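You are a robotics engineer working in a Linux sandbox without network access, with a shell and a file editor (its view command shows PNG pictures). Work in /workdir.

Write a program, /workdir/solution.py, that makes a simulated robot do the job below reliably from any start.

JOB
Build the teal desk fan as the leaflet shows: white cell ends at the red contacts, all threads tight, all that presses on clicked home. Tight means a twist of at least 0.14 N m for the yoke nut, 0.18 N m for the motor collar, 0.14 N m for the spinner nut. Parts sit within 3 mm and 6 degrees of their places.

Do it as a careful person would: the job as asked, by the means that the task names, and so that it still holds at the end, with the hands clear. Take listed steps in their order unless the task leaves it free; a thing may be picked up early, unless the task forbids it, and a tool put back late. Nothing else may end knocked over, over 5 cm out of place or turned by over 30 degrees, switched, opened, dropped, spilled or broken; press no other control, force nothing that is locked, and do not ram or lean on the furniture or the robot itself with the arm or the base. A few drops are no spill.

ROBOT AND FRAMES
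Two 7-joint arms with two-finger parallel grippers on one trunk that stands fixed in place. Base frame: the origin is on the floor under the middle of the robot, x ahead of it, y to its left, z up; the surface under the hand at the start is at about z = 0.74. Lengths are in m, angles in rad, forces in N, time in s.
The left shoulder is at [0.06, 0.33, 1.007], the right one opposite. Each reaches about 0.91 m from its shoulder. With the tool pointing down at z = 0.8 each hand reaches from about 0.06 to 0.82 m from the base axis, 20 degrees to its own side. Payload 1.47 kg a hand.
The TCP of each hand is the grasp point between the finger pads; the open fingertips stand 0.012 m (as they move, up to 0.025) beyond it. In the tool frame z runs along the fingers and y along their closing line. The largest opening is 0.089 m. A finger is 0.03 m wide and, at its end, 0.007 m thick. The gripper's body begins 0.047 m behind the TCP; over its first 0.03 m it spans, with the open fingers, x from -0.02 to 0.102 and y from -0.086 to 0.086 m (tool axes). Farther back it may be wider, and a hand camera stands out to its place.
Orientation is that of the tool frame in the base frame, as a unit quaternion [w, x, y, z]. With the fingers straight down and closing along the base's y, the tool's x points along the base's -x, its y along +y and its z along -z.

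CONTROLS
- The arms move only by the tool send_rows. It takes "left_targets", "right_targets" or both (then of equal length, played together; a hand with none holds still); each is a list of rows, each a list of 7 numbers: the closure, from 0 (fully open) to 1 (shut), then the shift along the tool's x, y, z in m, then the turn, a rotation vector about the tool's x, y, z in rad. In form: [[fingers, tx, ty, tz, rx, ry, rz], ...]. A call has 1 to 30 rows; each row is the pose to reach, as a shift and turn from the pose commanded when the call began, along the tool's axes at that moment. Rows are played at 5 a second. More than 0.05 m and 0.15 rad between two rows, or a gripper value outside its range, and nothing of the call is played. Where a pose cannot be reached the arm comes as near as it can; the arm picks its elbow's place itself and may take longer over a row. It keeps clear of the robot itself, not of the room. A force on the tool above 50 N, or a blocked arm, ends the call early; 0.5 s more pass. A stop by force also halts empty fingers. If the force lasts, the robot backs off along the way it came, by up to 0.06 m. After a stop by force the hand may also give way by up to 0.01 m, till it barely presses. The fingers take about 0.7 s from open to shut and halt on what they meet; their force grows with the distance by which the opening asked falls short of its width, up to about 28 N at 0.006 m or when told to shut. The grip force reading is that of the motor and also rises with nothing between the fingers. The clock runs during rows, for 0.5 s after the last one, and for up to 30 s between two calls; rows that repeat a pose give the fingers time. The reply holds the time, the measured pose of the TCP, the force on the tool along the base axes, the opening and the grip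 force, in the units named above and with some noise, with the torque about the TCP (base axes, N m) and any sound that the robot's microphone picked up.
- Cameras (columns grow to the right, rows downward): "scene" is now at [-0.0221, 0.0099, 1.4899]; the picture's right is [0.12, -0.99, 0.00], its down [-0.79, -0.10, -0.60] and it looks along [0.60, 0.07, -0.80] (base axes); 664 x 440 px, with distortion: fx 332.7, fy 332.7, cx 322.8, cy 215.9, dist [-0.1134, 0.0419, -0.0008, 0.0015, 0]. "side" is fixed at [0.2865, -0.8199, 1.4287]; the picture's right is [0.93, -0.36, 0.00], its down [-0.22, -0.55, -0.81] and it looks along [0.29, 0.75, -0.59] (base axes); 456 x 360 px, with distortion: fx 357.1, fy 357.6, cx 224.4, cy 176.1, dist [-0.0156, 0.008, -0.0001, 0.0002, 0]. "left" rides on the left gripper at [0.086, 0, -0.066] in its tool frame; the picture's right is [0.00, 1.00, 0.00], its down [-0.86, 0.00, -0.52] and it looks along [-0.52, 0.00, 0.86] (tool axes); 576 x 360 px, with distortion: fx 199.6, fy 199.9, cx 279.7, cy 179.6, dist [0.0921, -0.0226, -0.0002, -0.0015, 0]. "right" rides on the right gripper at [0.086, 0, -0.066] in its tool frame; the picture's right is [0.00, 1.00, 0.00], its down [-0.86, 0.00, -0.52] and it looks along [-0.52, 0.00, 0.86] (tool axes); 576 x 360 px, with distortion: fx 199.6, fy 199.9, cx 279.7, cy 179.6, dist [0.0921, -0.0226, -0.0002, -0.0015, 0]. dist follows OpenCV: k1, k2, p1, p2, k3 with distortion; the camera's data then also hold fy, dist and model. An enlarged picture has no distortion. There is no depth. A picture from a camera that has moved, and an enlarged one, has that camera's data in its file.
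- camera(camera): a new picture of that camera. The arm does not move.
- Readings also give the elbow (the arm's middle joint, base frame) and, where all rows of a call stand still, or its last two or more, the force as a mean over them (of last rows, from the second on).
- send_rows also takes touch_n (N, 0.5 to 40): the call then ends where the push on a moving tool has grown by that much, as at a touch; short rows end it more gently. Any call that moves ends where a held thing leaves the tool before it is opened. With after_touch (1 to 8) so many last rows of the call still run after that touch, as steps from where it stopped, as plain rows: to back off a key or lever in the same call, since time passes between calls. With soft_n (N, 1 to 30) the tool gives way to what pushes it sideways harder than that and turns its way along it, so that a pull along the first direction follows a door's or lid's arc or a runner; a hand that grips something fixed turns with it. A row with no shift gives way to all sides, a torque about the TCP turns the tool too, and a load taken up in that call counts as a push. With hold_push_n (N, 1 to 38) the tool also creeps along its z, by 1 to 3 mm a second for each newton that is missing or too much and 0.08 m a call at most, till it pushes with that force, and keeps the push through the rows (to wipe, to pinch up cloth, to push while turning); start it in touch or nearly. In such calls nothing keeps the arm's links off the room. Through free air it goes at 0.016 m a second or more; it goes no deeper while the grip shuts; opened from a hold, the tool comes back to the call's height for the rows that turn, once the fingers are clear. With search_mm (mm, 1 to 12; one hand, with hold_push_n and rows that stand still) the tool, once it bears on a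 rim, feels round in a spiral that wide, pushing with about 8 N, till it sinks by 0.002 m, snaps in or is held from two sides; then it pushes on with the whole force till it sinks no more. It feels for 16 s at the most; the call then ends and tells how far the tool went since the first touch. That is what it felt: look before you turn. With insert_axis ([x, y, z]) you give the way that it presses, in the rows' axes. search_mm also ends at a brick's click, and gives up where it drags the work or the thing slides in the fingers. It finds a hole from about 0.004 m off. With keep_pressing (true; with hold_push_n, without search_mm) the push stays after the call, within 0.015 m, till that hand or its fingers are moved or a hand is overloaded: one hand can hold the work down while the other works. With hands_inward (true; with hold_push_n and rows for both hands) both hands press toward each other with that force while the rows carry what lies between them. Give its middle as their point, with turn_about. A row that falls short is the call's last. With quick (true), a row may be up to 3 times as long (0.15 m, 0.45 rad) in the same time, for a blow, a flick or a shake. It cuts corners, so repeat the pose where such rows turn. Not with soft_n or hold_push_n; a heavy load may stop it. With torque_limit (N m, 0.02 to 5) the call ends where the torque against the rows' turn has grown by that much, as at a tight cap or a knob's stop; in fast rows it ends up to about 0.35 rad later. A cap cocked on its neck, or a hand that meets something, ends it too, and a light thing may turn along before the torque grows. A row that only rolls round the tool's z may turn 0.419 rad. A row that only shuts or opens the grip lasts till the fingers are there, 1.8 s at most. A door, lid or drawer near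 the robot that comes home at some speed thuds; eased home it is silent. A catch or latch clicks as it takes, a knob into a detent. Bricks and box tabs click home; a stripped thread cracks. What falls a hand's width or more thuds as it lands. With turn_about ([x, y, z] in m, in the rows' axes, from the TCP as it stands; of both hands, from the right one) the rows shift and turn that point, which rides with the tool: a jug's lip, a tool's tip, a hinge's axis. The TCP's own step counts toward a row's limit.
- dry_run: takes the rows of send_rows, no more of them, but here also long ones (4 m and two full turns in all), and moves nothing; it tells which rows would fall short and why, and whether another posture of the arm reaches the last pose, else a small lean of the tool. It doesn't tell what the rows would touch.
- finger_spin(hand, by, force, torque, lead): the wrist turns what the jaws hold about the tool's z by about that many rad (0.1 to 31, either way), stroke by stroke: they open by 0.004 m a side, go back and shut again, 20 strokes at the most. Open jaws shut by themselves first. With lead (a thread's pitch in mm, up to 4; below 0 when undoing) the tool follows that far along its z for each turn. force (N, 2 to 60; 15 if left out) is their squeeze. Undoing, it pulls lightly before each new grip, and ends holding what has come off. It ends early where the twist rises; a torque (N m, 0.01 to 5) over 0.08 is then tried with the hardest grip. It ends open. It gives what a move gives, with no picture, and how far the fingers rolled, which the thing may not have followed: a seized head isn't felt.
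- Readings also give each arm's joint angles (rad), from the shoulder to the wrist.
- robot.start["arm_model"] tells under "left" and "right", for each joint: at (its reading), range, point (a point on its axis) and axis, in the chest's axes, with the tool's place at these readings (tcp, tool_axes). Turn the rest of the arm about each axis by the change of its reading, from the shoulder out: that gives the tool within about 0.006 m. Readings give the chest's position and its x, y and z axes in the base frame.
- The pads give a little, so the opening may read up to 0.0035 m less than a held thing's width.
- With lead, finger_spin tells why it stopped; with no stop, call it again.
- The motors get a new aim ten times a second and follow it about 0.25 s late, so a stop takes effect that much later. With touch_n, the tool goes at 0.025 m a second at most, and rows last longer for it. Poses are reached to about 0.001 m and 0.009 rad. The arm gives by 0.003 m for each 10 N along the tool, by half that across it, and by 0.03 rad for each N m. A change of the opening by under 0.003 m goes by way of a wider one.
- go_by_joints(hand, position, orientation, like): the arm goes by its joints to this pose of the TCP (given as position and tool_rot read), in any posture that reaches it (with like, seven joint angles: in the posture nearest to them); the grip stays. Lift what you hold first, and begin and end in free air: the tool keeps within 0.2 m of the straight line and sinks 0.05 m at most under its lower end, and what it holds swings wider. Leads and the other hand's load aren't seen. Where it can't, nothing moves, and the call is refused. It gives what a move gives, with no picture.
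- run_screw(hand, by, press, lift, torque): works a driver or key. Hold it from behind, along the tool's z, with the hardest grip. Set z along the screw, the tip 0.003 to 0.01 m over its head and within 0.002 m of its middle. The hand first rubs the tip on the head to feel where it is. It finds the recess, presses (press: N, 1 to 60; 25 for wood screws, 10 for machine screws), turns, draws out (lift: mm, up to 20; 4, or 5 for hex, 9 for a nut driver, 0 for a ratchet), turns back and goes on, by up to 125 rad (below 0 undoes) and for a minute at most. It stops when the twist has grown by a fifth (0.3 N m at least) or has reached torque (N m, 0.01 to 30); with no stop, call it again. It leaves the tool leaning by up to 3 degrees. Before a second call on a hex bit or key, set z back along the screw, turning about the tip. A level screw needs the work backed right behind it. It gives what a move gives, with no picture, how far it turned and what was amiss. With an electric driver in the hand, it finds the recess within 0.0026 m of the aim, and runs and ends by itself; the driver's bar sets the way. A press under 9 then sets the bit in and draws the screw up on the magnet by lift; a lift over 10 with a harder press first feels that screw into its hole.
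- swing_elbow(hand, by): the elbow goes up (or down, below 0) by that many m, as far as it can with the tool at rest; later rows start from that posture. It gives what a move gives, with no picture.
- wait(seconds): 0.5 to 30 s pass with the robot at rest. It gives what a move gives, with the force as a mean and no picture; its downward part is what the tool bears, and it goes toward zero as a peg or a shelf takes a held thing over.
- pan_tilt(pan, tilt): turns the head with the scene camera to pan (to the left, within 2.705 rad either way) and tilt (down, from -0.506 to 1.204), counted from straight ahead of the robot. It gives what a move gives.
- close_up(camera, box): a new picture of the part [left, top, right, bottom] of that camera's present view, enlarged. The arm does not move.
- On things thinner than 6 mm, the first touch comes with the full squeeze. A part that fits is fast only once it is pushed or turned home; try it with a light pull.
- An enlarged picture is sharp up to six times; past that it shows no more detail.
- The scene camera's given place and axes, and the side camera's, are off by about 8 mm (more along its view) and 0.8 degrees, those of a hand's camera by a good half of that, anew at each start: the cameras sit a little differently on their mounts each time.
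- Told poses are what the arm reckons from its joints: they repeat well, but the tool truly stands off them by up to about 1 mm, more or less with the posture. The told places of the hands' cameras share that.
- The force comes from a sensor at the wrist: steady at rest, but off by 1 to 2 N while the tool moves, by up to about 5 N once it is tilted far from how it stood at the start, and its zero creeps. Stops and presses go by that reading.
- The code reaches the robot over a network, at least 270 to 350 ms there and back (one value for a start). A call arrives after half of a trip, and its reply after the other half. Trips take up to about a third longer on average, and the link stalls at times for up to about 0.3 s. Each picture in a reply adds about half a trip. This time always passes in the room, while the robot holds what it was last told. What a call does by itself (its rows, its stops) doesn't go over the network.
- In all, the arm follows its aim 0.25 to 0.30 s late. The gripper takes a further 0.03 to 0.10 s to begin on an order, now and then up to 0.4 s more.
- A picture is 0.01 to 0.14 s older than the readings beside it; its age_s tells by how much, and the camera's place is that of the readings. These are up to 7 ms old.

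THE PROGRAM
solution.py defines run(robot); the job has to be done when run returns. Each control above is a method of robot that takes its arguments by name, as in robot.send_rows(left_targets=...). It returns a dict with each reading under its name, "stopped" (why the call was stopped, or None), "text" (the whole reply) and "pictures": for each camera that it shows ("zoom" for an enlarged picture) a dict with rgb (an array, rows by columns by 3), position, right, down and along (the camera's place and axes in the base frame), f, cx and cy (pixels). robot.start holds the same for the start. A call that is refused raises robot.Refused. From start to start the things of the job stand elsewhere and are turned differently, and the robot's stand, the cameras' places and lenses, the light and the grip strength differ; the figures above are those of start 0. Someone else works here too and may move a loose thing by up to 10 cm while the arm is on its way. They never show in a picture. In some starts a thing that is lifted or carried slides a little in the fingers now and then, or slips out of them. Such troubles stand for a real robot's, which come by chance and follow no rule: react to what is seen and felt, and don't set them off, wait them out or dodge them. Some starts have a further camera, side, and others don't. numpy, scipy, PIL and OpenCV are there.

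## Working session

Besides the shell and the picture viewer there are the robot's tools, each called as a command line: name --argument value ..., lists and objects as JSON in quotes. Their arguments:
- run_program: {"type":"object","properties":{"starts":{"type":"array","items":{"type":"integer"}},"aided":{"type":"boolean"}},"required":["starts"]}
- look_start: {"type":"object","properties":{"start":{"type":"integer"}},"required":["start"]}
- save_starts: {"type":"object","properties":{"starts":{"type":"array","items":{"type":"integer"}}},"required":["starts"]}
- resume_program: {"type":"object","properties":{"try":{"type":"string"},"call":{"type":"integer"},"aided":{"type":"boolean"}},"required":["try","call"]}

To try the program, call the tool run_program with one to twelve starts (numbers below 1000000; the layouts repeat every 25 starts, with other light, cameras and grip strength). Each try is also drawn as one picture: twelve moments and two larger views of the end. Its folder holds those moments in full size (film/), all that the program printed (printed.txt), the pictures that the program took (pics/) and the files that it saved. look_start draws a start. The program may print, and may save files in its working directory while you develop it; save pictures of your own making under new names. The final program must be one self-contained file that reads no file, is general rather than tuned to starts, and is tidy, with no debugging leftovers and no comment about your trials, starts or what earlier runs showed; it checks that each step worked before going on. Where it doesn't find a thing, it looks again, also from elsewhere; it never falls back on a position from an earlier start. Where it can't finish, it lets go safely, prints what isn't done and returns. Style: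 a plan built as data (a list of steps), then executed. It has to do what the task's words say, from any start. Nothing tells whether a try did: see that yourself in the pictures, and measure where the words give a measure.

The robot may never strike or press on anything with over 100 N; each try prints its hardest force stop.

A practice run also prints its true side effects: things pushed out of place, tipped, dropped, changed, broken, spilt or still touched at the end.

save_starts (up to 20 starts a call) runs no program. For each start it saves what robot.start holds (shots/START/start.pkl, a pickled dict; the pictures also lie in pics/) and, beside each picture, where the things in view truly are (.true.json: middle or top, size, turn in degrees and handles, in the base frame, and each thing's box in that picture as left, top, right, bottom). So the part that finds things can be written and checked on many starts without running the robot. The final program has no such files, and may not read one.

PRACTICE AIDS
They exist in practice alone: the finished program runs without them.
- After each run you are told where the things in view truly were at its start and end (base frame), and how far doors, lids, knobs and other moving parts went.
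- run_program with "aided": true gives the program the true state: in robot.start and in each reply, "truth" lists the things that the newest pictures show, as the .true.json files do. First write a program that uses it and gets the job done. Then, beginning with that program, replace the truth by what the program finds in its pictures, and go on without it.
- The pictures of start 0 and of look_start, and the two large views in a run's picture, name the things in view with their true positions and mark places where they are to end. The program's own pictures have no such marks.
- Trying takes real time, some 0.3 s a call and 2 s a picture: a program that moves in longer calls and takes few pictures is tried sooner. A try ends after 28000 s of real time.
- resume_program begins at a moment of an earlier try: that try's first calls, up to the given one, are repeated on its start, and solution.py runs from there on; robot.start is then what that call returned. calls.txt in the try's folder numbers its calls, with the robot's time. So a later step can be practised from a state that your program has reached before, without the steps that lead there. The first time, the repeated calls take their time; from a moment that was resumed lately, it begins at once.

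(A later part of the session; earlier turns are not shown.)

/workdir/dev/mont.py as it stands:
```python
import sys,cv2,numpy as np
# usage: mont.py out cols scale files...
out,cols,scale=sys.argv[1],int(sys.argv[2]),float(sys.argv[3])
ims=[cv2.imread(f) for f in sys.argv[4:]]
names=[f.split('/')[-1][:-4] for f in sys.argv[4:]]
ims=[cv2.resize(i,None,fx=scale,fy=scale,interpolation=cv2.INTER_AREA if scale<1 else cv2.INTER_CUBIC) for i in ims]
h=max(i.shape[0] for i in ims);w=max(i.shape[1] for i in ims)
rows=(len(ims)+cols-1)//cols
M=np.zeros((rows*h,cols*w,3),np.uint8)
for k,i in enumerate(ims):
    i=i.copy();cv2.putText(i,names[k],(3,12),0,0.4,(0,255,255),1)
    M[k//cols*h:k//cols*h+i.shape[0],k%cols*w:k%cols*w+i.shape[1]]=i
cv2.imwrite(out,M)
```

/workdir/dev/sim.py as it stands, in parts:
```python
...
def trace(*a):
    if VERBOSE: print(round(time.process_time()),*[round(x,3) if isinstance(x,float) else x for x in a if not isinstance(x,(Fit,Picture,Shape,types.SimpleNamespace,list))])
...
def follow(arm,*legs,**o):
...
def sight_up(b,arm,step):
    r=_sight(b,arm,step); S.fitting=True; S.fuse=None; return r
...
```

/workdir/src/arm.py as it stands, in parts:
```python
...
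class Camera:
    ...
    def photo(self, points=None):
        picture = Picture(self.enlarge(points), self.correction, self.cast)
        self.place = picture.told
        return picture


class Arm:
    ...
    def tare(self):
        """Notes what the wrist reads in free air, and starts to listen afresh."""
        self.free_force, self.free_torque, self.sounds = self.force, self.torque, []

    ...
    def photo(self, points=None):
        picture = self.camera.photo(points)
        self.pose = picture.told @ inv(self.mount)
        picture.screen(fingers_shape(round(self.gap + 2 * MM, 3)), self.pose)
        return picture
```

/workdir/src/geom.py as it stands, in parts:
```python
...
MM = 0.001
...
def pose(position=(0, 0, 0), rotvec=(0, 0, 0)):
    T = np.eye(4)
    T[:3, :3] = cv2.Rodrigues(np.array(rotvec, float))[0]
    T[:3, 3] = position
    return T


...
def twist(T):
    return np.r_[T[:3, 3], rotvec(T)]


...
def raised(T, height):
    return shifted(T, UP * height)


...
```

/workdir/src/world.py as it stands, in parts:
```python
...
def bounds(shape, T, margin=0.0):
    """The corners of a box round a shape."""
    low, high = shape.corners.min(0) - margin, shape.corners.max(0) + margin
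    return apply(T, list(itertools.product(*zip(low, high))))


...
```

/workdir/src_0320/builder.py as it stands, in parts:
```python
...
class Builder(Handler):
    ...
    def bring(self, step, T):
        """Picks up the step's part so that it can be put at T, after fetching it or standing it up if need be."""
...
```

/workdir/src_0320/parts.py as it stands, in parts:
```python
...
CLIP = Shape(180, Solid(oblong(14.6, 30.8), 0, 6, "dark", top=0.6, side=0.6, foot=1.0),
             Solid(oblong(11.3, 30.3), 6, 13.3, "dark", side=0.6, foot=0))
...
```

```bash
cd /workdir/dev; cat ck.py hooks.py x_drop.py build.py; cat ../src/shape.py | head -120
```

```text
import sys,os,pickle
sys.path.insert(0,'/workdir/dev')
FILES=('geom','shape','parts','picture','detect','arm','world','eyes','grips','handler','builder')
os.makedirs('/tmp/ck',exist_ok=True); os.chdir('/tmp/ck')
for f in FILES: exec(compile(open(f'/workdir/src/{f}.py').read(),f'/workdir/src/{f}.py','exec'))
exec(open('/workdir/dev/hooks.py').read().replace('__CONFIG__','{}'))
from show import mont,lab
def trace(*a): print(*[round(x,3) if isinstance(x,float) else x for x in a if not isinstance(x,(Fit,Picture,Shape))])
def load(path):
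    DEV['robot']=None
    b=Builder.__new__(Builder)
    b.__dict__.update(Loader(open('/workdir/runs/'+path,'rb')).load()[0]); DEV['builder']=b
    return b
def loadfit(path):
    d=pickle.load(open('/workdir/runs/'+path,'rb'))
    t=d['told']
    p=Picture(dict(rgb=d['rgb'],position=t[:3,3],right=t[:3,0],down=t[:3,1],along=t[:3,2],f=d['f'],cx=d['centre'][0],cy=d['centre'][1]),inv(t)@d['camera'],d['cast'])
    for n,T in d['screens']:
        if n: p.screen(globals()[n],T)
        else: p.screen(fingers_shape(round(min(d['arms'],key=lambda a:norm(a[0][:3,3]-T[:3,3]))[1],3)),T)
    return p,d
def draw(im,pic,shape,T,col=(0,255,255),k=1,off=(0,0)):
    ev=EdgeView(shape,pic,inv(pic.camera)@T)
    for p in pic.project(apply(T,ev.points)):
        q=((p-off+0.5)*k-0.5)*16; cv2.circle(im,(int(q[0]),int(q[1])),10,col,-1,cv2.LINE_AA,4)


# ---- development only ----
import os, pickle, time, json, traceback
np.set_printoptions(precision=2, suppress=True, linewidth=200)
DEV = dict(calls=0, clock=0.0, n=0, t0=time.time())
CONFIG = __CONFIG__
LOG = open('log.txt', 'w')


def trace(*a):
    pic = next((x for x in a if isinstance(x, Picture)), None)
    sight = next((x for x in a if isinstance(x, Fit)), None)
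    shape = next((x for x in a if isinstance(x, Shape)), None)
    tag = ''
    if a[0] == 'VIEWS':
        DEV['n'] += 1
        tag = f"#{DEV['n']}"
        os.makedirs('fits', exist_ok=True)
        for k, p in enumerate(a[-1]):
            cv2.imwrite(f"fits/{DEV['n']:03d}_views_{a[1]}_{k}.jpg", p.rgb[..., ::-1].astype(np.uint8))
        Saver(open(f"fits/{DEV['n']:03d}_views.pkl", 'wb')).dump(
            (DEV['builder'].world, a[1:4], [dict(rgb=p.rgb.astype(np.uint8), told=p.told, camera=p.camera, f=p.f, centre=p.centre, cast=p.cast,
                                                 fingers=inv(p.screens[0][1])) for p in a[-1]]))
        a = a[:-1]
    if pic is not None and sight is not None and a[0] != 'seen':
        DEV['n'] += 1
        tag = f"#{DEV['n']}"
        os.makedirs('fits', exist_ok=True)
        im = cv2.resize(pic.rgb[..., ::-1].astype(np.uint8), None, fx=1.5, fy=1.5, interpolation=cv2.INTER_CUBIC)
        view = sight.views[0]
        to_camera = inv(pic.camera) @ sight.pose
        if len(view.points):
            good = (np.abs(view.misses(to_camera)) < 1.5 * max(1, 0.25 * MM / view.grain)) & (view.weight > 0)
            for p, ok in zip(pic.pixels(apply(to_camera, view.points)), good):
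                q = ((p + 0.5) * 1.5 - 0.5) * 16
                cv2.circle(im, (int(q[0]), int(q[1])), 12, (0, 255, 255) if ok else (255, 0, 255), -1, cv2.LINE_AA, 4)
        cv2.putText(im, f'{tag} {a[0]} {a[1]}', (4, 16), 0, 0.55, (0, 255, 255), 1)
        cv2.imwrite(f"fits/{DEV['n']:03d}_{a[0]}_{a[1]}.jpg", im, [1, 92])
        names = {v: k for k, v in globals().items() if isinstance(v, Shape)}
        pickle.dump(dict(rgb=pic.rgb.astype(np.uint8), told=pic.told, camera=pic.camera, f=pic.f, centre=pic.centre, cast=pic.cast,
                         pose=sight.pose, shape=names.get(shape), call=DEV['calls'],
                         screens=[(next((n for s, n in names.items() if s.solids is solids), None), inv(b)) for solids, b in pic.screens],
                         arms=[(x.pose, x.gap) for x in DEV['builder'].arms]),
                    open(f"fits/{DEV['n']:03d}.pkl", 'wb'))
    words = [f'{x:.2f}' if isinstance(x, float) else str(x) for x in a if not isinstance(x, (Picture, Fit, Shape))]
    LOG.write(f"[{DEV['calls']} {DEV['clock']:.0f}s] {' '.join(words)} {tag}\n")
    LOG.flush()


class Counted:
    def __init__(self, robot):
        self.robot, self.Refused = robot, robot.Refused
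        self.start = robot.start

    def __getattr__(self, name):
        def call(**kw):
            DEV['calls'] += 1
            reply = getattr(self.robot, name)(**kw)
            DEV['clock'] = reply.get('clock', DEV['clock'])
            DEV['reply'] = reply
            with open('replies.txt', 'a') as f:
                f.write(f"[{DEV['calls']}] {name} {({k: v for k, v in kw.items() if 'targets' not in k})} {[(len(v), np.round(v[-1], 4).tolist()) for k, v in kw.items() if 'targets' in k]}\n{reply['text']}\n")
            if reply.get('truth'):
                DEV['truth'] = reply['truth']
            return reply
        return call


class Saver(pickle.Pickler):
    def persistent_id(self, x):
        if isinstance(x, Counted):
            return 'robot'
        if isinstance(x, Shape):
            return next(k for k, v in globals().items() if v is x)
        if isinstance(x, Step):
            return str(PLAN.index(x))
        if isinstance(x, type) and globals().get(x.__name__) is x:
            return x.__name__
        return None


class Loader(pickle.Unpickler):
    def persistent_load(self, k):
        return DEV['robot'] if k == 'robot' else PLAN[int(k)] if k.isdigit() else globals()[k]


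def checkpoint(builder, number):
    view = builder.eyes.survey_view
    if view is not None:
        view.rgb = view.smooth = view.taken = None
        view.clues, view.screens = {}, []
    Saver(open(f'ck_{number}.pkl', 'wb')).dump((builder.__dict__, number, DEV['calls']))
    trace('CHECKPOINT', number, 'call', DEV['calls'], 'real', round(time.time() - DEV['t0']))


_init, _carry_out, _clear = Builder.__init__, Builder.carry_out, Builder.clear_hands


def dev_init(builder, robot):
    _init(builder, robot)
    DEV['builder'], DEV['first'] = builder, 0
    if CONFIG.get('resume'):
        state, DEV['first'], DEV['calls'] = Loader(open(CONFIG['resume'], 'rb')).load()
        builder.__dict__.update(state)
        DEV['first'] = CONFIG.get('first', DEV['first'])


def dev_carry_out(builder, step):
    number = PLAN.index(step)
    if number < DEV['first']:
        return True
    checkpoint(builder, number)
    if number >= CONFIG.get('until', 99):
        return False
    trace('=== STEP', number, step.title)
    return _carry_out(builder, step)


Builder.__init__, Builder.carry_out = dev_init, dev_carry_out
_run = run


def run(robot):
    DEV['robot'] = Counted(robot)
    if CONFIG.get('resume'):
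        DEV['robot'].start = pickle.load(open('/workdir/shots/0/start.pkl', 'rb'))
    try:
        _run(DEV['robot'])
    except Exception:
        print(traceback.format_exc()[-1200:])
    checkpoint(DEV['builder'], 99)
    print('calls', DEV['calls'], 'real', round(time.time() - DEV['t0']), 'cpu', round(time.process_time()))


# drop injection (development only)
DROPS = {51: (2, 3, 4, 5, 6), 54: (8, 9, 11, 13, 14), 56: (15, 16, 17, 18), 59: (7, 10, 12, 20, 21), 60: (6, 9, 14, 15, 18, 21)}
START = int(os.getcwd().split('start')[-1])
DROPPED = set()
_sight_up = Builder.sight_up


def dropping_sight_up(builder, arm, step):
    number = PLAN.index(step)
    if number not in DROPS.get(START, ()) or number in DROPPED:
        return _sight_up(builder, arm, step)
    DROPPED.add(number)
    rng = np.random.default_rng(START * 100 + number)
    host = builder.world.parts[step.host]
    like = builder.placings(arm, step, arm.hold, arm.width, host.pose @ step.place)[0][1]
    view = like @ inv(arm.hold) @ pose((-step.view[0], 0, -step.entry - step.view[1]))
    back = (arm.pose - view)[:3, 3] * (1, 1, 0)
    far = rng.uniform(0, 0.05)
    T = shifted(view, back / norm(back) * far + UP * rng.uniform(0, 0.01))
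    while builder.room_now(arm, T) < 0.01:
        T = raised(T, 0.005)
    builder.travel(arm, T)
    trace('INJECTED DROP', arm.held.name, far, (arm.pose @ arm.hold - host.pose @ step.place)[:3, 3] * 1000)
    arm.follow(min(OPEN, arm.width + 0.008), arm.aim, arm.aim)
    builder.check_hold(arm, dict(stopped='left the tool'))


Builder.sight_up = dropping_sight_up
import sys,re,ast
# build.py [resume=path] [until=N] [extra=file] | final
FILES=('geom','shape','parts','picture','detect','arm','world','eyes','grips','handler','builder')
src=''.join(open(f'/workdir/src/{f}.py').read() for f in FILES)
if sys.argv[1:]==['final']:
    lines=src.split('\n'); drop=set()
    for node in ast.walk(ast.parse(src)):
        if isinstance(node,ast.Expr) and isinstance(node.value,ast.Call) and getattr(node.value.func,'id','')=='trace':
            drop|=set(range(node.lineno-1,node.end_lineno))
    src='\n'.join(l for i,l in enumerate(lines) if i not in drop)
    src=re.sub(r'\n{4,}','\n\n\n',src)
    assert 'trace' not in src and 'CONFIG' not in src
else:
    cfg={k:(int(v) if v.isdigit() else v) for k,v in (a.split('=') for a in sys.argv[1:])}
    if 'resume' in cfg: cfg['resume']='/workdir/runs/'+cfg['resume']
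    src+=open('/workdir/dev/hooks.py').read().replace('__CONFIG__',repr(cfg))
    if 'extra' in cfg: src+=open('/workdir/dev/'+cfg['extra']).read()
compile(src,'solution.py','exec')
open('/workdir/solution.py','w').write(src)


# --------------------------------------------------------------------------
# Shapes: outlines (mm) drawn up between two heights
# --------------------------------------------------------------------------

def oblong(width, depth, x=0.0, y=0.0, corner=0.0):
    signs = ((1, 1), (-1, 1), (-1, -1), (1, -1))
    if not corner:
        return np.array(signs) * [width / 2, depth / 2] + [x, y]
    arcs = []
    for k, sign in enumerate(signs):
        angles = np.radians(90 * k + np.linspace(0, 90, 5))
        middle = np.array(sign) * [width / 2 - corner, depth / 2 - corner] + [x, y]
        arcs.append(middle + corner * np.c_[np.cos(angles), np.sin(angles)])
    return np.vstack(arcs)


def disc(diameter, x=0.0, y=0.0, flats=None):
    """A circle, or with flats one that is cut to that width along x."""
    if flats is None:
        angles = np.linspace(0, 2 * math.pi, 48 if diameter > 35 else 24, endpoint=False)
    else:
        start = math.acos(flats / diameter)
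        half = np.linspace(start, math.pi - start, 10)
        angles = np.r_[half, half + math.pi]
    return diameter / 2 * np.c_[np.cos(angles), np.sin(angles)] + [x, y]


class Solid:
    """An outline, perhaps with holes, between two heights.

    top, side and foot say how far these edges can be trusted in a picture; fillet is their radius.
    Faces that mirror their surroundings show their colour only where they look upward, and only from afar.
    """

    def __init__(self, outline, low, high, colour=None, holes=(), top=1.0, side=1.0, foot=0.3,
                 fillet=0.0, mirror=False, frame=np.eye(4)):
        self.loops = [outline * MM] + [hole[::-1] * MM for hole in holes]
        self.low, self.high, self.fillet = low * MM, high * MM, fillet * MM
        self.colour, self.mirror = colour, mirror
        self.trust = (top, side, foot)
        self.frame = frame
        self.starts = np.vstack(self.loops)
        self.spans = np.vstack([np.roll(loop, -1, 0) - loop for loop in self.loops])
        self.lengths = np.linalg.norm(self.spans, axis=1)
        self.outward = self.spans[:, ::-1] * [1, -1] / self.lengths[:, None]
        counts = np.cumsum([0] + [len(loop) for loop in self.loops])
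        self.before = np.concatenate([np.roll(np.arange(a, b), 1) for a, b in zip(counts, counts[1:])])
        self.corners = apply(frame, [(*xy, z) for xy in self.loops[0] for z in (self.low, self.high)])
        self.centred = np.ptp(np.linalg.norm(self.corners[:, :2], axis=1)) < 1e-6 and len(outline) > 20

    def around(self, spacing):
        """Evenly spaced places on the outline, and the stretch that each lies on."""
        ends = np.cumsum(self.lengths)
        count = max(4, int(ends[-1] / spacing))
        along = (np.arange(count) + 0.5) * ends[-1] / count
        k = np.searchsorted(ends, along)
        return self.starts[k] + self.spans[k] * (1 - (ends[k] - along) / self.lengths[k])[:, None], k

    def heights(self, spacing):
        count = max(1, int((self.high - self.low) / spacing))
        return self.low + (np.arange(count) + 0.5) * (self.high - self.low) / count

    def inside(self, spacing):
        """Evenly spaced places within the outline."""
        low, high = self.starts.min(0), self.starts.max(0)
        counts = np.maximum(2, (high - low) // spacing).astype(int)
        xy = low + (np.mgrid[:counts[0], :counts[1]].reshape(2, -1).T + 0.5) * (high - low) / counts
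        above = np.c_[xy, np.full(len(xy), self.high + MM)]
        return xy[self.hides(apply(self.frame, above), apply(self.frame, [1e-3, 2e-3, -1e3]))]

    def skin(self, spacing):
        """Points on the faces, with their normals and whether they lie on a flank."""
        (xy, k), inner = self.around(spacing), self.inside(spacing)
        rows = [np.c_[xy, np.full(len(k), z), self.outward[k], np.tile([0, 1], (len(k), 1))]
                for z in self.heights(spacing)]
        rows += [np.c_[inner, np.tile([z, 0, 0, way, 0], (len(inner), 1))]
                 for z, way in ((self.low, -1), (self.high, 1))]
        rows = np.vstack(rows)
        return apply(self.frame, rows[:, :3]), rows[:, 3:6] @ self.frame[:3, :3].T, rows[:, 6] > 0

    def cloud(self, spacing):
        """Points that stand for the solid when clearances are worked out."""
        xy = np.vstack([self.around(spacing)[0], self.starts[self.lengths > spacing]])
        rims = [np.c_[xy, np.full(len(xy), z)] for z in (self.low, self.high)]
        return np.vstack([apply(self.frame, np.vstack(rims)), self.skin(2 * spacing)[0]])

    def edges(self, eye, spacing):
        """Points, directions, outward directions and trust of the edges that face the eye."""
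        eye = apply(inv(self.frame), eye)
        facing = np.sum((eye[:2] - self.starts) * self.outward, 1) > 0
        xy, k = self.around(spacing)
        ways = np.c_[self.spans[k] / self.lengths[k, None], np.zeros(len(k))]
        rows = []
        for z, sign, trust in ((self.high, 1, self.trust[0]), (self.low, -1, self.trust[2])):
            seen = facing[k] | ((eye[2] - z) * sign > 0)
            rows.append(np.c_[xy, np.full(len(k), z), ways, self.outward[k], np.tile([sign, trust], (len(k), 1))][seen])
        sharp = np.sum(self.outward * self.outward[self.before], 1) < 0.8
        for j in np.flatnonzero((facing != facing[self.before]) | (sharp & facing)):
            out = self.outward[j] + self.outward[self.before[j]]
            rows.append(np.array([[*self.starts[j], z, 0, 0, 1, *out, 0, self.trust[1]] for z in self.heights(spacing)]))
        rows = np.vstack(rows)
        rows = rows[rows[:, 9] > 0]
        turn = self.frame[:3, :3].T
        return apply(self.frame, rows[:, :3]), rows[:, 3:6] @ turn, rows[:, 6:9] @ turn, rows[:, 9]

    def hides(self, points, eye):
        """Whether this solid stands between each point and the eye."""
        back = inv(self.frame)
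        points, eye = apply(back, points), apply(back, eye)
        rays = eye - points
        gap = self.starts[None] - points[:, None, :2]
        with np.errstate(divide="ignore", invalid="ignore"):
            cross = rays[:, :1] * self.spans[:, 1] - rays[:, 1:2] * self.spans[:, 0]
            t = (gap[..., 0] * self.spans[:, 1] - gap[..., 1] * self.spans[:, 0]) / cross
            s = (gap[..., 0] * rays[:, 1:2] - gap[..., 1] * rays[:, :1]) / cross
            meets = (s >= 0) & (s < 1)
            z = points[:, 2:] + t * rays[:, 2:]
            hidden = np.any(meets & (t > 0) & (t < 1) & (z > self.low) & (z < self.high), 1)
```

```bash
cd /workdir/runs/025_start62; awk '/=== STEP 13/,/=== STEP 15/' log.txt | grep -v -E 'spot|candidate' | head -150 | cut -c1-170
```

```text
[395 687s] === STEP 13 clip 
[400 696s] last look clip2 0.89 1.00 [-0.21 -0.14  0.    0.    0.    0.54] #86
[402 700s] shut clip2 30.80 31.00 [0.1 0.2 0.2] None 
[405 705s] held clip2 firm 0.87 0.87 0.95 [-0.24  0.81  0.37 -0.05 -4.24  0.11] #87
[406 705s] locate yoke 0.81 0.30 [1.55 0.77 0.   0.   0.   7.57] 1.56 #88
[408 710s] lower [0.56 0.42 4.43] [0.1 0.1 0.9] [] stopped in row 7 (right hand): the force on the tool changed by as much as was asked; the commanded pose now lies on th
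[409 711s] press 3.60 [0.76 0.52 4.23] [0.1 0.  2.2] [] 
[410 712s] press 2.66 [0.86 0.52 4.13] [ 0.  -0.2  4.3] [] 
[411 713s] press 1.51 [0.76 0.72 4.03] [ 0.2 -0.6  5.7] [] 
[412 714s] press 0.22 [0.66 0.72 3.93] [0.1 0.  6.7] [] 
[413 715s] press -1.17 [0.86 0.72 3.73] [-0.5 -0.1  8.6] [] 
[414 716s] press -2.75 [1.16 0.92 3.63] [-0.5 -0.3 10. ] [] 
[414 716s] height 3.63 
[414 716s] NOT HOME 3.63 [] 
[417 719s] held clip2 firm 0.91 0.89 0.94 [ 0.19  0.15 -0.23  0.01 -3.63 -0.34] #89
[418 719s] locate yoke 0.79 0.31 [ 0.61 -0.04  0.    0.    0.    4.12] 1.56 #90
[420 724s] lower [-0.07  0.58  4.56] [-0.1 -0.1  0.4] [] stopped in row 7 (right hand): the force on the tool changed by as much as was asked; the commanded pose now lies
[421 725s] press 3.83 [0.03 0.08 4.46] [-0.1  1.   1.7] [] 
[422 726s] press 2.96 [0.13 0.08 4.46] [-0.1  0.7  2.6] [] 
[423 727s] press 2.00 [ 0.33 -0.02  4.36] [-0.2  0.1  4. ] [] 
[424 728s] press 0.90 [ 0.73 -0.22  4.16] [-0.6 -0.7  7.1] [] 
[425 729s] press -0.51 [0.93 0.18 4.06] [-0.4 -0.8  8.5] [] 
[426 730s] press -2.06 [1.43 0.78 3.96] [-0.7 -1.3 10.5] [] 
[426 730s] height 3.96 
[426 730s] NOT HOME 3.96 [] 
[429 732s] held clip2 firm 0.92 0.89 0.91 [ 0.12  0.03 -0.16  0.01 -3.86 -0.38] #91
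[430 732s] locate yoke 0.78 0.31 [-0.31  0.17  0.    0.    0.    5.86] 1.51 #92
[432 737s] lower [0.45 0.3  4.72] [-0.1  1.   0.6] [] stopped in row 7 (right hand): the force on the tool changed by as much as was asked; the commanded pose now lies on
[433 738s] press 3.97 [0.65 0.3  4.62] [0.  0.4 2.1] [] 
[434 739s] press 3.07 [0.75 0.3  4.52] [-0.5  0.   4.4] [] 
[435 740s] press 1.94 [0.65 0.5  4.42] [0. 0. 6.] [] 
[436 741s] press 0.65 [1.05 0.7  4.42] [-0.8 -0.7  7.6] [] 
[437 742s] press -0.80 [0.95 0.9  4.32] [-0.4 -0.7  8.8] [] 
[438 744s] press -2.37 [1.25 0.8  4.22] [-0.3  0.   9.9] [] 
[439 744s] press -4.05 [1.65 1.1  3.92] [-1.  -0.7 13. ] [] 
[439 744s] height 3.92 
[439 744s] NOT HOME 3.92 [] 
[442 747s] held clip2 firm 0.92 0.92 0.93 [ 0.03  0.01 -0.05  0.02 -3.13 -0.5 ] #93
[443 747s] locate yoke 0.78 0.32 [-0.02 -0.31  0.    0.    0.    0.79] 1.59 #94
[445 752s] lower [0.38 0.1  4.88] [-0.1  0.4  0.3] [] stopped in row 7 (right hand): the force on the tool changed by as much as was asked; the commanded pose now lies on
[446 753s] press 4.14 [0.48 0.1  4.78] [-0.4  0.3  1.9] [] 
[447 754s] press 3.25 [0.48 0.1  4.78] [-0.4  0.2  2.7] [] 
[448 755s] press 2.28 [0.38 0.2  4.68] [ 0.1 -0.2  3.9] [] 
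[449 756s] press 1.19 [0.68 0.4  4.58] [-0.8 -0.3  5.3] [] 
[450 757s] press -0.04 [0.88 0.7  4.28] [-0.6 -1.2  8.7] [] 
[451 758s] press -1.61 [1.18 1.2  4.18] [-0.8 -1.6 10.1] [] 
[451 758s] height 4.18 
[451 758s] NOT HOME 4.18 [] 
[452 759s] TROUBLE the clip2 does not go home 
[455 763s] held clip2 firm 0.78 0.78 0.88 [-0.32 -0.07  0.39  0.02  0.29 -0.19] #95
[457 767s] set down [-0.09  0.43 -0.62] [-0.3  0.2  0.4] 
[463 774s] last look clip2 0.72 1.00 [-0.39  0.02  0.    0.    0.   13.38] #97
[465 778s] shut clip2 30.80 31.00 [0.2 0.5 0. ] None 
[469 783s] held clip2 firm 0.87 0.90 0.94 [-1.82  0.82  0.33  0.24 -3.14 -5.33] #98
[470 783s] locate yoke 0.81 0.30 [ 0.6  -0.34  0.    0.    0.    2.84] 1.52 #99
[472 788s] lower [0.53 0.47 4.46] [-0.1  0.4  0.6] [] stopped in row 7 (right hand): the force on the tool changed by as much as was asked; the commanded pose now lies on
[473 789s] press 3.73 [-0.27  0.37  4.46] [0.4 0.2 2.1] [] 
[474 790s] press 2.83 [0.23 0.47 4.26] [-0.4 -0.5  4.2] [] 
[475 791s] press 1.72 [0.23 0.67 4.26] [-0.3 -0.2  4.1] [] 
[476 792s] press 0.62 [0.53 0.67 3.96] [-0.7 -1.4  7.3] [] 
[477 793s] press -0.80 [0.53 0.77 3.86] [-0.4 -0.3  8.6] [] 
[478 794s] press -2.35 [0.83 0.87 3.76] [-0.7 -0.6 10.2] [] 
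[478 794s] height 3.76 
[478 794s] NOT HOME 3.76 [] 
[481 796s] held clip2 firm 0.92 0.88 0.94 [ 0.06  0.22 -0.11  0.17 -3.68 -2.67] #100
[482 796s] locate yoke 0.78 0.32 [-0.01  0.07  0.    0.    0.    1.57] 1.55 #101
[484 802s] lower [0.5  0.01 4.47] [-0.1  0.7  0.9] [] stopped in row 7 (right hand): the force on the tool changed by as much as was asked; the commanded pose now lies on
[485 802s] press 3.72 [-0.   -0.09  4.37] [0.6 0.3 2.5] [] 
[486 804s] press 2.80 [0.4  0.01 4.27] [-0.1  0.   4.4] [] 
[487 805s] press 1.69 [0.8  0.21 4.17] [-0.6 -0.6  5.8] [] 
[488 806s] press 0.44 [0.7  0.51 3.97] [-0.3 -0.9  7.5] [] 
[489 807s] press -0.98 [0.8  0.71 3.87] [-0.4 -0.1  8.5] [] 
[490 808s] press -2.50 [1.1  0.81 3.77] [-0.7 -0.5 10.1] [] 
[491 809s] press -4.18 [1.6  1.31 3.67] [-1.1 -1.3 13.4] [] 
[491 809s] height 3.67 
[491 809s] NOT HOME 3.67 [] 
[494 811s] held clip2 firm 0.92 0.92 0.94 [ 0.07  0.02 -0.09  0.1  -4.2  -1.36] #102
[495 811s] locate yoke 0.80 0.31 [ 0.34 -0.53  0.    0.    0.    3.4 ] 1.53 #103
[497 816s] lower [ 0.12 -0.07  4.37] [-0.1  0.6  0.7] [] stopped in row 7 (right hand): the force on the tool changed by as much as was asked; the commanded pose now lies
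[498 817s] press 3.56 [ 0.32 -0.07  4.27] [-0.1  0.4  2.2] [] 
[499 818s] press 2.62 [0.42 0.03 4.17] [-0.2  0.   4.1] [] 
[500 819s] press 1.49 [0.32 0.13 4.07] [ 0.3 -0.3  5.5] [] 
[501 820s] press 0.22 [0.42 0.43 3.97] [-0.1 -0.7  7.1] [] 
[502 821s] press -1.21 [0.72 0.83 4.07] [-0.9 -1.6  9.2] [] 
[503 822s] press -2.85 [1.22 0.63 3.87] [-1.3 -1.5 11.9] [] 
[503 822s] height 3.87 
[503 822s] NOT HOME 3.87 [] 
[506 825s] held clip2 firm 0.94 0.94 0.95 [ 0.11  0.02 -0.15  0.05 -3.49 -0.52] #104
[507 825s] locate yoke 0.80 0.31 [0.8  0.11 0.   0.   0.   3.22] 1.50 #105
[509 830s] lower [0.5  0.11 4.92] [-0.4  0.9  0.9] [] stopped in row 7 (right hand): the force on the tool changed by as much as was asked; the commanded pose now lies on
[510 831s] press 4.16 [-0.    0.01  4.82] [0.5 0.4 2.5] [] 
[511 832s] press 3.26 [-0.    0.11  4.72] [ 0.2 -0.2  4.3] [] 
[512 833s] press 2.18 [0.2  0.31 4.62] [-0.6 -0.7  6. ] [] 
[513 834s] press 0.93 [0.8  0.61 4.52] [-0.9 -1.1  7.3] [] 
[514 835s] press -0.45 [0.7  0.91 4.12] [-0.3 -0.2  8.4] [] 
[515 836s] press -1.94 [0.9  1.01 4.02] [-0.4 -0.4 10.2] [] 
[516 837s] press -3.61 [1.2  1.41 4.02] [-1.1 -1.2 13.3] [] 
[516 837s] height 4.02 
[516 837s] NOT HOME 4.02 [] 
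[517 838s] TROUBLE the clip2 does not go home 
[520 842s] held clip2 firm 0.77 0.77 0.89 [-0.27 -0.06  0.33  0.06 -0.86 -0.17] #106
[522 846s] set down [-0.09  0.37 -0.52] [0.2 0.4 0. ] 
[528 853s] last look clip2 0.73 1.00 [0.56 0.11 0.   0.   0.   0.76] #108
[530 856s] shut clip2 30.80 31.00 [0.1 0.6 0.2] None 
[534 861s] held clip2 firm 0.85 0.87 0.90 [-0.93  0.88  0.39  0.33 -3.11 -6.45] #109
[535 861s] locate yoke 0.80 0.32 [0.25 0.13 0.   0.   0.   5.8 ] 1.52 #110
[537 866s] lower [0.18 0.09 4.31] [-0.3  0.5  1. ] [] stopped in row 7 (right hand): the force on the tool changed by as much as was asked; the commanded pose now lies on
[538 867s] press 3.50 [0.38 0.19 4.21] [0.  0.4 2.2] [] 
[539 868s] press 2.59 [0.48 0.19 4.11] [-0.3  0.2  4.1] [] 
[540 869s] press 1.49 [0.78 0.49 4.11] [-0.6 -0.3  5.8] [] 
[541 870s] press 0.22 [0.78 0.89 4.11] [-0.4 -0.3  7.3] [] 
[542 871s] press -1.20 [0.98 0.99 3.91] [-0.5  0.2  8.5] [] 
[543 872s] press -2.74 [1.28 0.99 3.91] [-0.5 -0.1 10. ] [] 
[544 873s] press -4.43 [1.78 1.29 3.81] [-0.9 -1.3 13.6] [] 
[544 873s] height 3.81 
[544 873s] NOT HOME 3.81 [] 
[547 875s] held clip2 firm 0.92 0.91 0.94 [ 0.14  0.16 -0.16  0.14 -4.48 -2.54] #111
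[548 875s] locate yoke 0.79 0.32 [-0.3  -0.28  0.    0.    0.    6.96] 1.55 #112
[550 880s] lower [0.49 0.31 4.47] [-0.4  0.4  0.7] [] stopped in row 7 (right hand): the force on the tool changed by as much as was asked; the commanded pose now lies on
[551 881s] press 3.72 [0.79 0.41 4.37] [-0.4  0.4  2. ] [] 
[552 882s] press 2.83 [0.39 0.31 4.27] [0.3 0.3 4.2] [] 
[553 883s] press 1.72 [0.69 0.51 4.17] [-0.6 -0.1  5.8] [] 
[554 884s] press 0.45 [0.69 0.41 3.97] [-0.1  0.6  6.6] [] 
[555 885s] press -0.90 [1.29 0.81 4.17] [-1.1 -1.1  8.9] [] 
[556 886s] press -2.48 [1.49 0.91 4.07] [-0.8 -0.2  9.8] [] 
[557 887s] press -4.15 [1.49 1.01 3.97] [-0.4 -0.7 12.8] [] 
[557 887s] height 3.97 
[557 887s] NOT HOME 3.97 [] 
[560 890s] held clip2 firm 0.92 0.91 0.95 [ 0.06  0.02 -0.09  0.05 -4.03 -0.77] #113
[561 890s] locate yoke 0.79 0.32 [0.2  0.18 0.   0.   0.   5.2 ] 1.52 #114
[563 895s] lower [-0.13  0.44  4.56] [-0.1  0.3  0.9] [] stopped in row 7 (right hand): the force on the tool changed by as much as was asked; the commanded pose now lies
[564 896s] press 3.80 [0.27 0.54 4.46] [0.2 0.4 2.2] [] 
[565 897s] press 2.90 [0.37 0.44 4.36] [-0.1 -0.2  4.3] [] 
[566 898s] press 1.79 [0.27 0.64 4.26] [ 0.2 -0.5  6. ] [] 
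[567 899s] press 0.51 [0.77 0.74 4.16] [-0.7 -1.1  7.7] [] 
[568 900s] press -0.94 [0.77 0.74 4.06] [ 0.  -0.5  9. ] [] 
[569 901s] press -2.52 [1.17 0.74 3.96] [-0.8 -0.8 11.7] [] 
[569 901s] height 3.96 
[569 901s] NOT HOME 3.96 [] 
[572 903s] held clip2 firm 0.93 0.93 0.95 [ 0.04  0.01 -0.07  0.04 -3.75 -0.44] #115
[573 903s] locate yoke 0.82 0.32 [ 0.09 -0.17  0.    0.    0.    3.52] 1.51 #116
[575 908s] lower [ 0.12 -0.04  4.53] [-0.1  0.5  1. ] [] stopped in row 7 (right hand): the force on the tool changed by as much as was asked; the commanded pose now lies
[576 909s] press 3.76 [ 0.32 -0.04  4.43] [-0.2  0.1  2.5] [] 
[577 910s] press 2.83 [ 0.52 -0.14  4.33] [-0.5 -0.3  4.4] [] 
[578 911s] press 1.71 [ 0.42 -0.24  4.03] [ 0.4 -0.6  5.2] [] 
[579 912s] press 0.51 [ 0.62 -0.14  3.53] [ 0.7 -2.   5.6] [] 
[580 914s] press -0.73 [-0.18 -0.64 -0.27] [ 0.6 -2.4  2. ] ['snap'] 
[580 914s] height -0.27 
[584 918s] locate clip2 0.87 0.69 [ 0.4  -0.88  0.    0.    0.   -5.17] 3.08 #117
[584 918s] after clip2 [ -76.4     0.88  105.5     0.      0.   3136.43] ['snap'] 
```

```bash
cd /workdir/runs/025_start62; python ../../dev/mont.py /workdir/v/a.png 2 0.8 fits/087_held*.jpg fits/088_loc*.jpg fits/116_loc*.jpg fits/117_loc*.jpg; cd ..; for r in 02[345]_start*; do [ -f $r/log.txt ] && awk '/=== STEP 13/,/=== STEP 15/' $r/log.txt | awk -v r=$r '/lower/{l=$0; sub(/.*lower /,"",l); sub(/\].*/,"]",l); n=0} /press/{n++; p=$0} /height/{printf "%s %s n=%d h=%s\n", r, l, n, $NF} /after/{print "    ", $0}'; done | cut -c1-120 | head -150
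```

```text
025_start56 [0.61 0.68 4.63] n=5 h=-0.47
     [388 677s] after clip2 [  -75.05     0.41   105.5     -0.      -0.   -3119.58] ['snap'] 
025_start56 [0.2  0.36 4.65] n=6 h=3.85
025_start56 [0.35 0.35 4.38] n=6 h=3.78
025_start56 [0.24 0.54 4.48] n=6 h=3.78
025_start56 [0.06 0.73 4.45] n=6 h=3.55
025_start56 [0.   0.08 4.53] n=6 h=3.83
025_start56 [0.31 0.18 4.48] n=6 h=3.78
025_start56 [0.36 0.41 4.37] n=6 h=3.87
025_start56 [ 0.15 -0.11  2.54] n=5 h=-0.56
     [510 827s] after clip1 [ 76.82   0.05 105.5    0.     0.    -3.18] ['snap'] 
025_start62 [0.56 0.42 4.43] n=6 h=3.63
025_start62 [-0.07  0.58  4.56] n=6 h=3.96
025_start62 [0.45 0.3  4.72] n=7 h=3.92
025_start62 [0.38 0.1  4.88] n=6 h=4.18
025_start62 [0.53 0.47 4.46] n=6 h=3.76
025_start62 [0.5  0.01 4.47] n=7 h=3.67
025_start62 [ 0.12 -0.07  4.37] n=6 h=3.87
025_start62 [0.5  0.11 4.92] n=7 h=4.02
025_start62 [0.18 0.09 4.31] n=7 h=3.81
025_start62 [0.49 0.31 4.47] n=7 h=3.97
025_start62 [-0.13  0.44  4.56] n=6 h=3.96
025_start62 [ 0.12 -0.04  4.53] n=5 h=-0.27
     [584 918s] after clip2 [ -76.4     0.88  105.5     0.      0.   3136.43] ['snap'] 
025_start62 [-0.18  0.6   5.16] n=7 h=4.66
025_start62 [0.25 0.49 5.17] n=7 h=4.67
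025_start62 [-0.18 -0.15  2.41] n=4 h=0.51
     [631 973s] after clip1 [ 74.87  -0.59 105.5    0.     0.    -3.99] ['snap'] 
025_start71 [-0.19 -0.41  2.35] n=3 h=0.75
     [431 741s] after clip2 [ -74.74    0.28  105.5     0.      0.   3140.53] ['snap'] 
025_start71 [0.62 0.51 4.64] n=6 h=3.94
025_start71 [0.32 0.44 4.73] n=6 h=4.03
025_start71 [0.65 0.08 4.97] n=6 h=3.97
025_start71 [ 0.41 -0.06  4.77] n=6 h=4.07
025_start71 [0.5  0.29 5.71] n=6 h=5.01
025_start71 [0.42 0.3  5.58] n=6 h=5.08
025_start71 [ 0.37 -0.01  5.81] n=6 h=5.01
025_start71 [-0.24 -0.11  2.25] n=3 h=0.65
     [552 897s] after clip1 [ 77.28   0.39 105.5    0.     0.    -7.52] ['snap'] 
025_start72 [0.27 0.42 4.44] n=6 h=0.74
     [425 740s] after clip1 [ -76.76   -0.52  105.5     0.      0.   3139.34] ['snap'] 
025_start72 [ 0.05 -0.13  2.17] n=4 h=0.37
     [459 788s] after clip2 [ 74.87  -0.33 105.5    0.     0.     4.21] ['snap'] 
```

View /workdir/v/a.png

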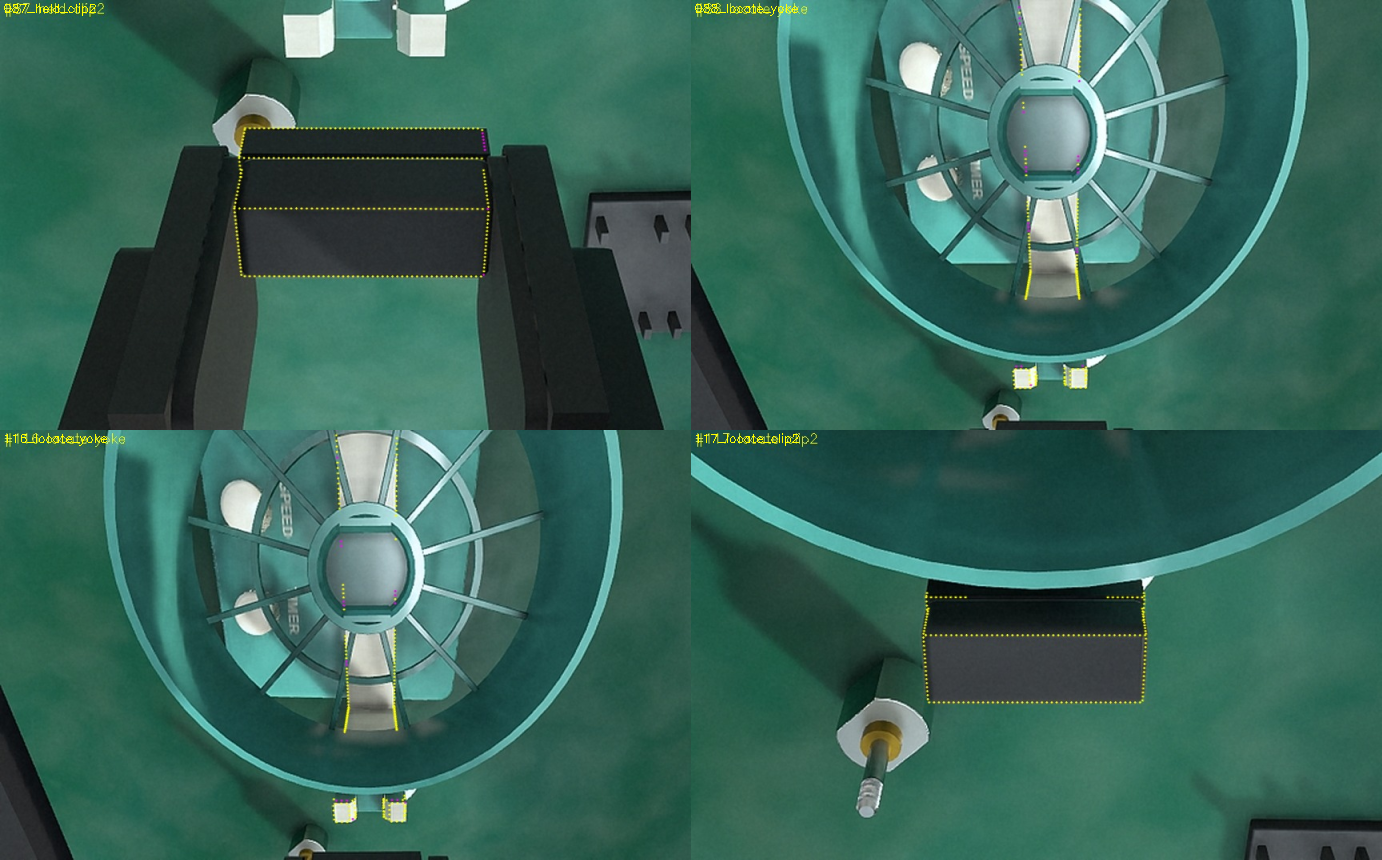

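```bash
cd /workdir/dev; cat > x_map.py <<'EOF'


def probe_map(builder, step):
    arm = builder.bring(step, builder.world.parts[step.host].pose @ step.place)
    T = builder.sight_up(arm, step)
    goal = T @ inv(arm.hold)
    trace('goal', twist(goal) * 1000, 'hold', twist(arm.hold) * 1000, 'yoke', twist(builder.world.parts['yoke'].pose) * 1000)
    here = arm.aim
    yoke = builder.world.parts['yoke']
    pics = []
    for shift in ((0, 0, 0), (0, 0.04, 0), (0, -0.04, 0), (-0.05, 0, 0), (-0.086, 0.03, 0), (0, 0, 0.02)):
        arm.follow(here @ pose(shift))
        p = arm.photo(bounds(CLIP, T, 0.012))
        pics.append(dict(rgb=p.rgb.astype(np.uint8), told=p.told, camera=p.camera, f=p.f, centre=p.centre, cast=p.cast, tool=arm.pose))
    pickle.dump((pics, T, yoke.pose, arm.hold), open('prongs.pkl', 'wb'))
    arm.follow(raised(goal, 0.015), raised(goal, 0.008))
    arm.tare()
    offs = [(x, 0) for x in np.arange(-3, 3.1, 0.5)] + [(0, y) for y in np.arange(-2, 2.1, 0.5)]
    best = None
    for k in range(2):
        res = []
        for x, y in offs:
            at = goal @ pose((x * MM, y * MM, 0))
            arm.follow(raised(arm.aim, 0.008 - (arm.aim - goal)[2, 3]), raised(at, 0.007), raised(at, 0.007))
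            arm.tare()
            arm.follow(raised(at, 0.0025), touch_n=1.2, step=0.8 * MM)
            d = (inv(goal) @ arm.pose)[:3, 3] * 1000
            trace('map', float(x), float(y), d, (goal[:3, :3].T @ (arm.force - arm.free_force)), arm.sounds)
            res.append((-d[2], x, y))
        h, x0, y0 = min(res)
        offs = [(x0, y) for y in np.arange(-2, 2.1, 0.5)] + [(x, y0 + dy) for dy in (-0.5, 0.5) for x in np.arange(x0 - 1.5, x0 + 1.6, 0.5)]
    arm.follow(raised(goal, 0.03))
    raise SystemError('done')


Builder.put_in = probe_map
Builder.clear_hands = lambda builder: None
EOF
grep CHECKPOINT ../runs/025_start62/log.txt | sed -n '14,15p'; grep CHECKPOINT ../runs/025_start71/log.txt | sed -n '14,15p'; grep CHECKPOINT ../runs/025_start56/log.txt | sed -n '14,15p'; sed -n '395,397p' ../runs/025_start62/calls.txt; python build.py resume=025_start62/ck_13.pkl extra=x_map.py
```

```text
[395 687s] CHECKPOINT 13 call 395 real 884 
[584 918s] CHECKPOINT 14 call 584 real 1192 
[410 710s] CHECKPOINT 13 call 410 real 914 
[431 741s] CHECKPOINT 14 call 431 real 943 
[365 644s] CHECKPOINT 13 call 365 real 844 
[388 677s] CHECKPOINT 14 call 388 real 884 
395 687.6 s close_up
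396 690.2 s go_by_joints
397 693.1 s go_by_joints
```

resume_program --try "025_start62" --call 395 --aided true

```text
start 62: the program ran to its end; ended at 881 s after 115 calls; force stops 0; side effects: df clip is still touched; picture: runs/026_start62/film.png
truly, at the start (base frame, m): desk fan base middle [0.6, -0.06, 0.75], turned -90.0 degrees; steel weight middle [0.391, -0.308, 0.75], turned 120.0 degrees; steel weight middle [0.656, -0.451, 0.75], turned -113.0 degrees; fan yoke middle [0.762, -0.431, 0.795], turned -83.0 degrees; fan drum middle [0.743, 0.127, 0.766], turned -87.0 degrees; fan motor middle [0.383, -0.139, 0.767], turned -45.0 degrees; desk fan impeller middle [0.438, 0.355, 0.749], turned 88.0 degrees; fan cell middle [0.489, -0.307, 0.749], turned 16.0 degrees; fan cell middle [0.508, -0.093, 0.749], turned 83.0 degrees; dial board middle [0.424, -0.497, 0.758], turned -153.0 degrees; base shell middle [0.482, 0.115, 0.765], turned -67.0 degrees; control knob middle [0.642, -0.261, 0.747], turned -72.0 degrees; control knob middle [0.739, -0.128, 0.747], turned -37.0 degrees; yoke nut middle [0.782, -0.075, 0.748], turned 64.0 degrees; pivot clip middle [0.589, -0.362, 0.747], turned -95.0 degrees; pivot clip middle [0.501, -0.451, 0.747], turned -102.0 degrees
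truly, at the end (base frame, m): desk fan base middle [0.412, 0.05, 0.75], turned -91.0 degrees; steel weight middle [0.427, 0.101, 0.754], turned -91.0 degrees; steel weight middle [0.425, -0.001, 0.754], turned 89.0 degrees; fan yoke middle [0.426, 0.049, 0.829], turned -91.0 degrees; fan drum middle [0.426, 0.05, 0.866], turned 89.0 degrees; fan motor middle [0.383, -0.139, 0.767], turned -45.0 degrees; desk fan impeller middle [0.438, 0.355, 0.749], turned 88.0 degrees; fan cell middle [0.408, 0.05, 0.758], turned -91.0 degrees; fan cell middle [0.442, 0.049, 0.757], turned -91.0 degrees; dial board middle [0.37, 0.051, 0.766], turned -91.0 degrees; base shell middle [0.412, 0.05, 0.772], turned -91.0 degrees; control knob middle [0.371, 0.073, 0.782], turned -73.0 degrees; control knob middle [0.37, 0.029, 0.782], turned -82.0 degrees; yoke nut middle [0.426, 0.05, 0.788], turned -167.0 degrees; pivot clip middle [0.589, -0.362, 0.747], turned -95.0 degrees; pivot clip middle [0.425, -0.025, 0.918], turned 89.0 degrees
Not done: clip, clip, motor, motor collar, impeller, spinner nut, yoke square on the shell, grille, cap.
Traceback (most recent call last):
  File "solution.py", line 2569, in run
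    _run(DEV['robot'])
    ~~~~^^^^^^^^^^^^^^
  File "solution.py", line 2435, in run
    if not builder.carry_out(step):
           ~~~~~~~~~~~~~~~~~^^^^^^
  File "solution.py", line 2557, in dev_carry_out
    return _carry_out(builder, step)
  File "solution.py", line 2095, in carry_out
    getattr(self, step.action)(step)
    ~~~~~~~~~~~~~~~~~~~~~~~~~~^^^^^^
  File "solution.py", line 2606, in probe_map
    raise SystemError('done')
SystemError: done

calls 510 real 1075 cpu 2
```

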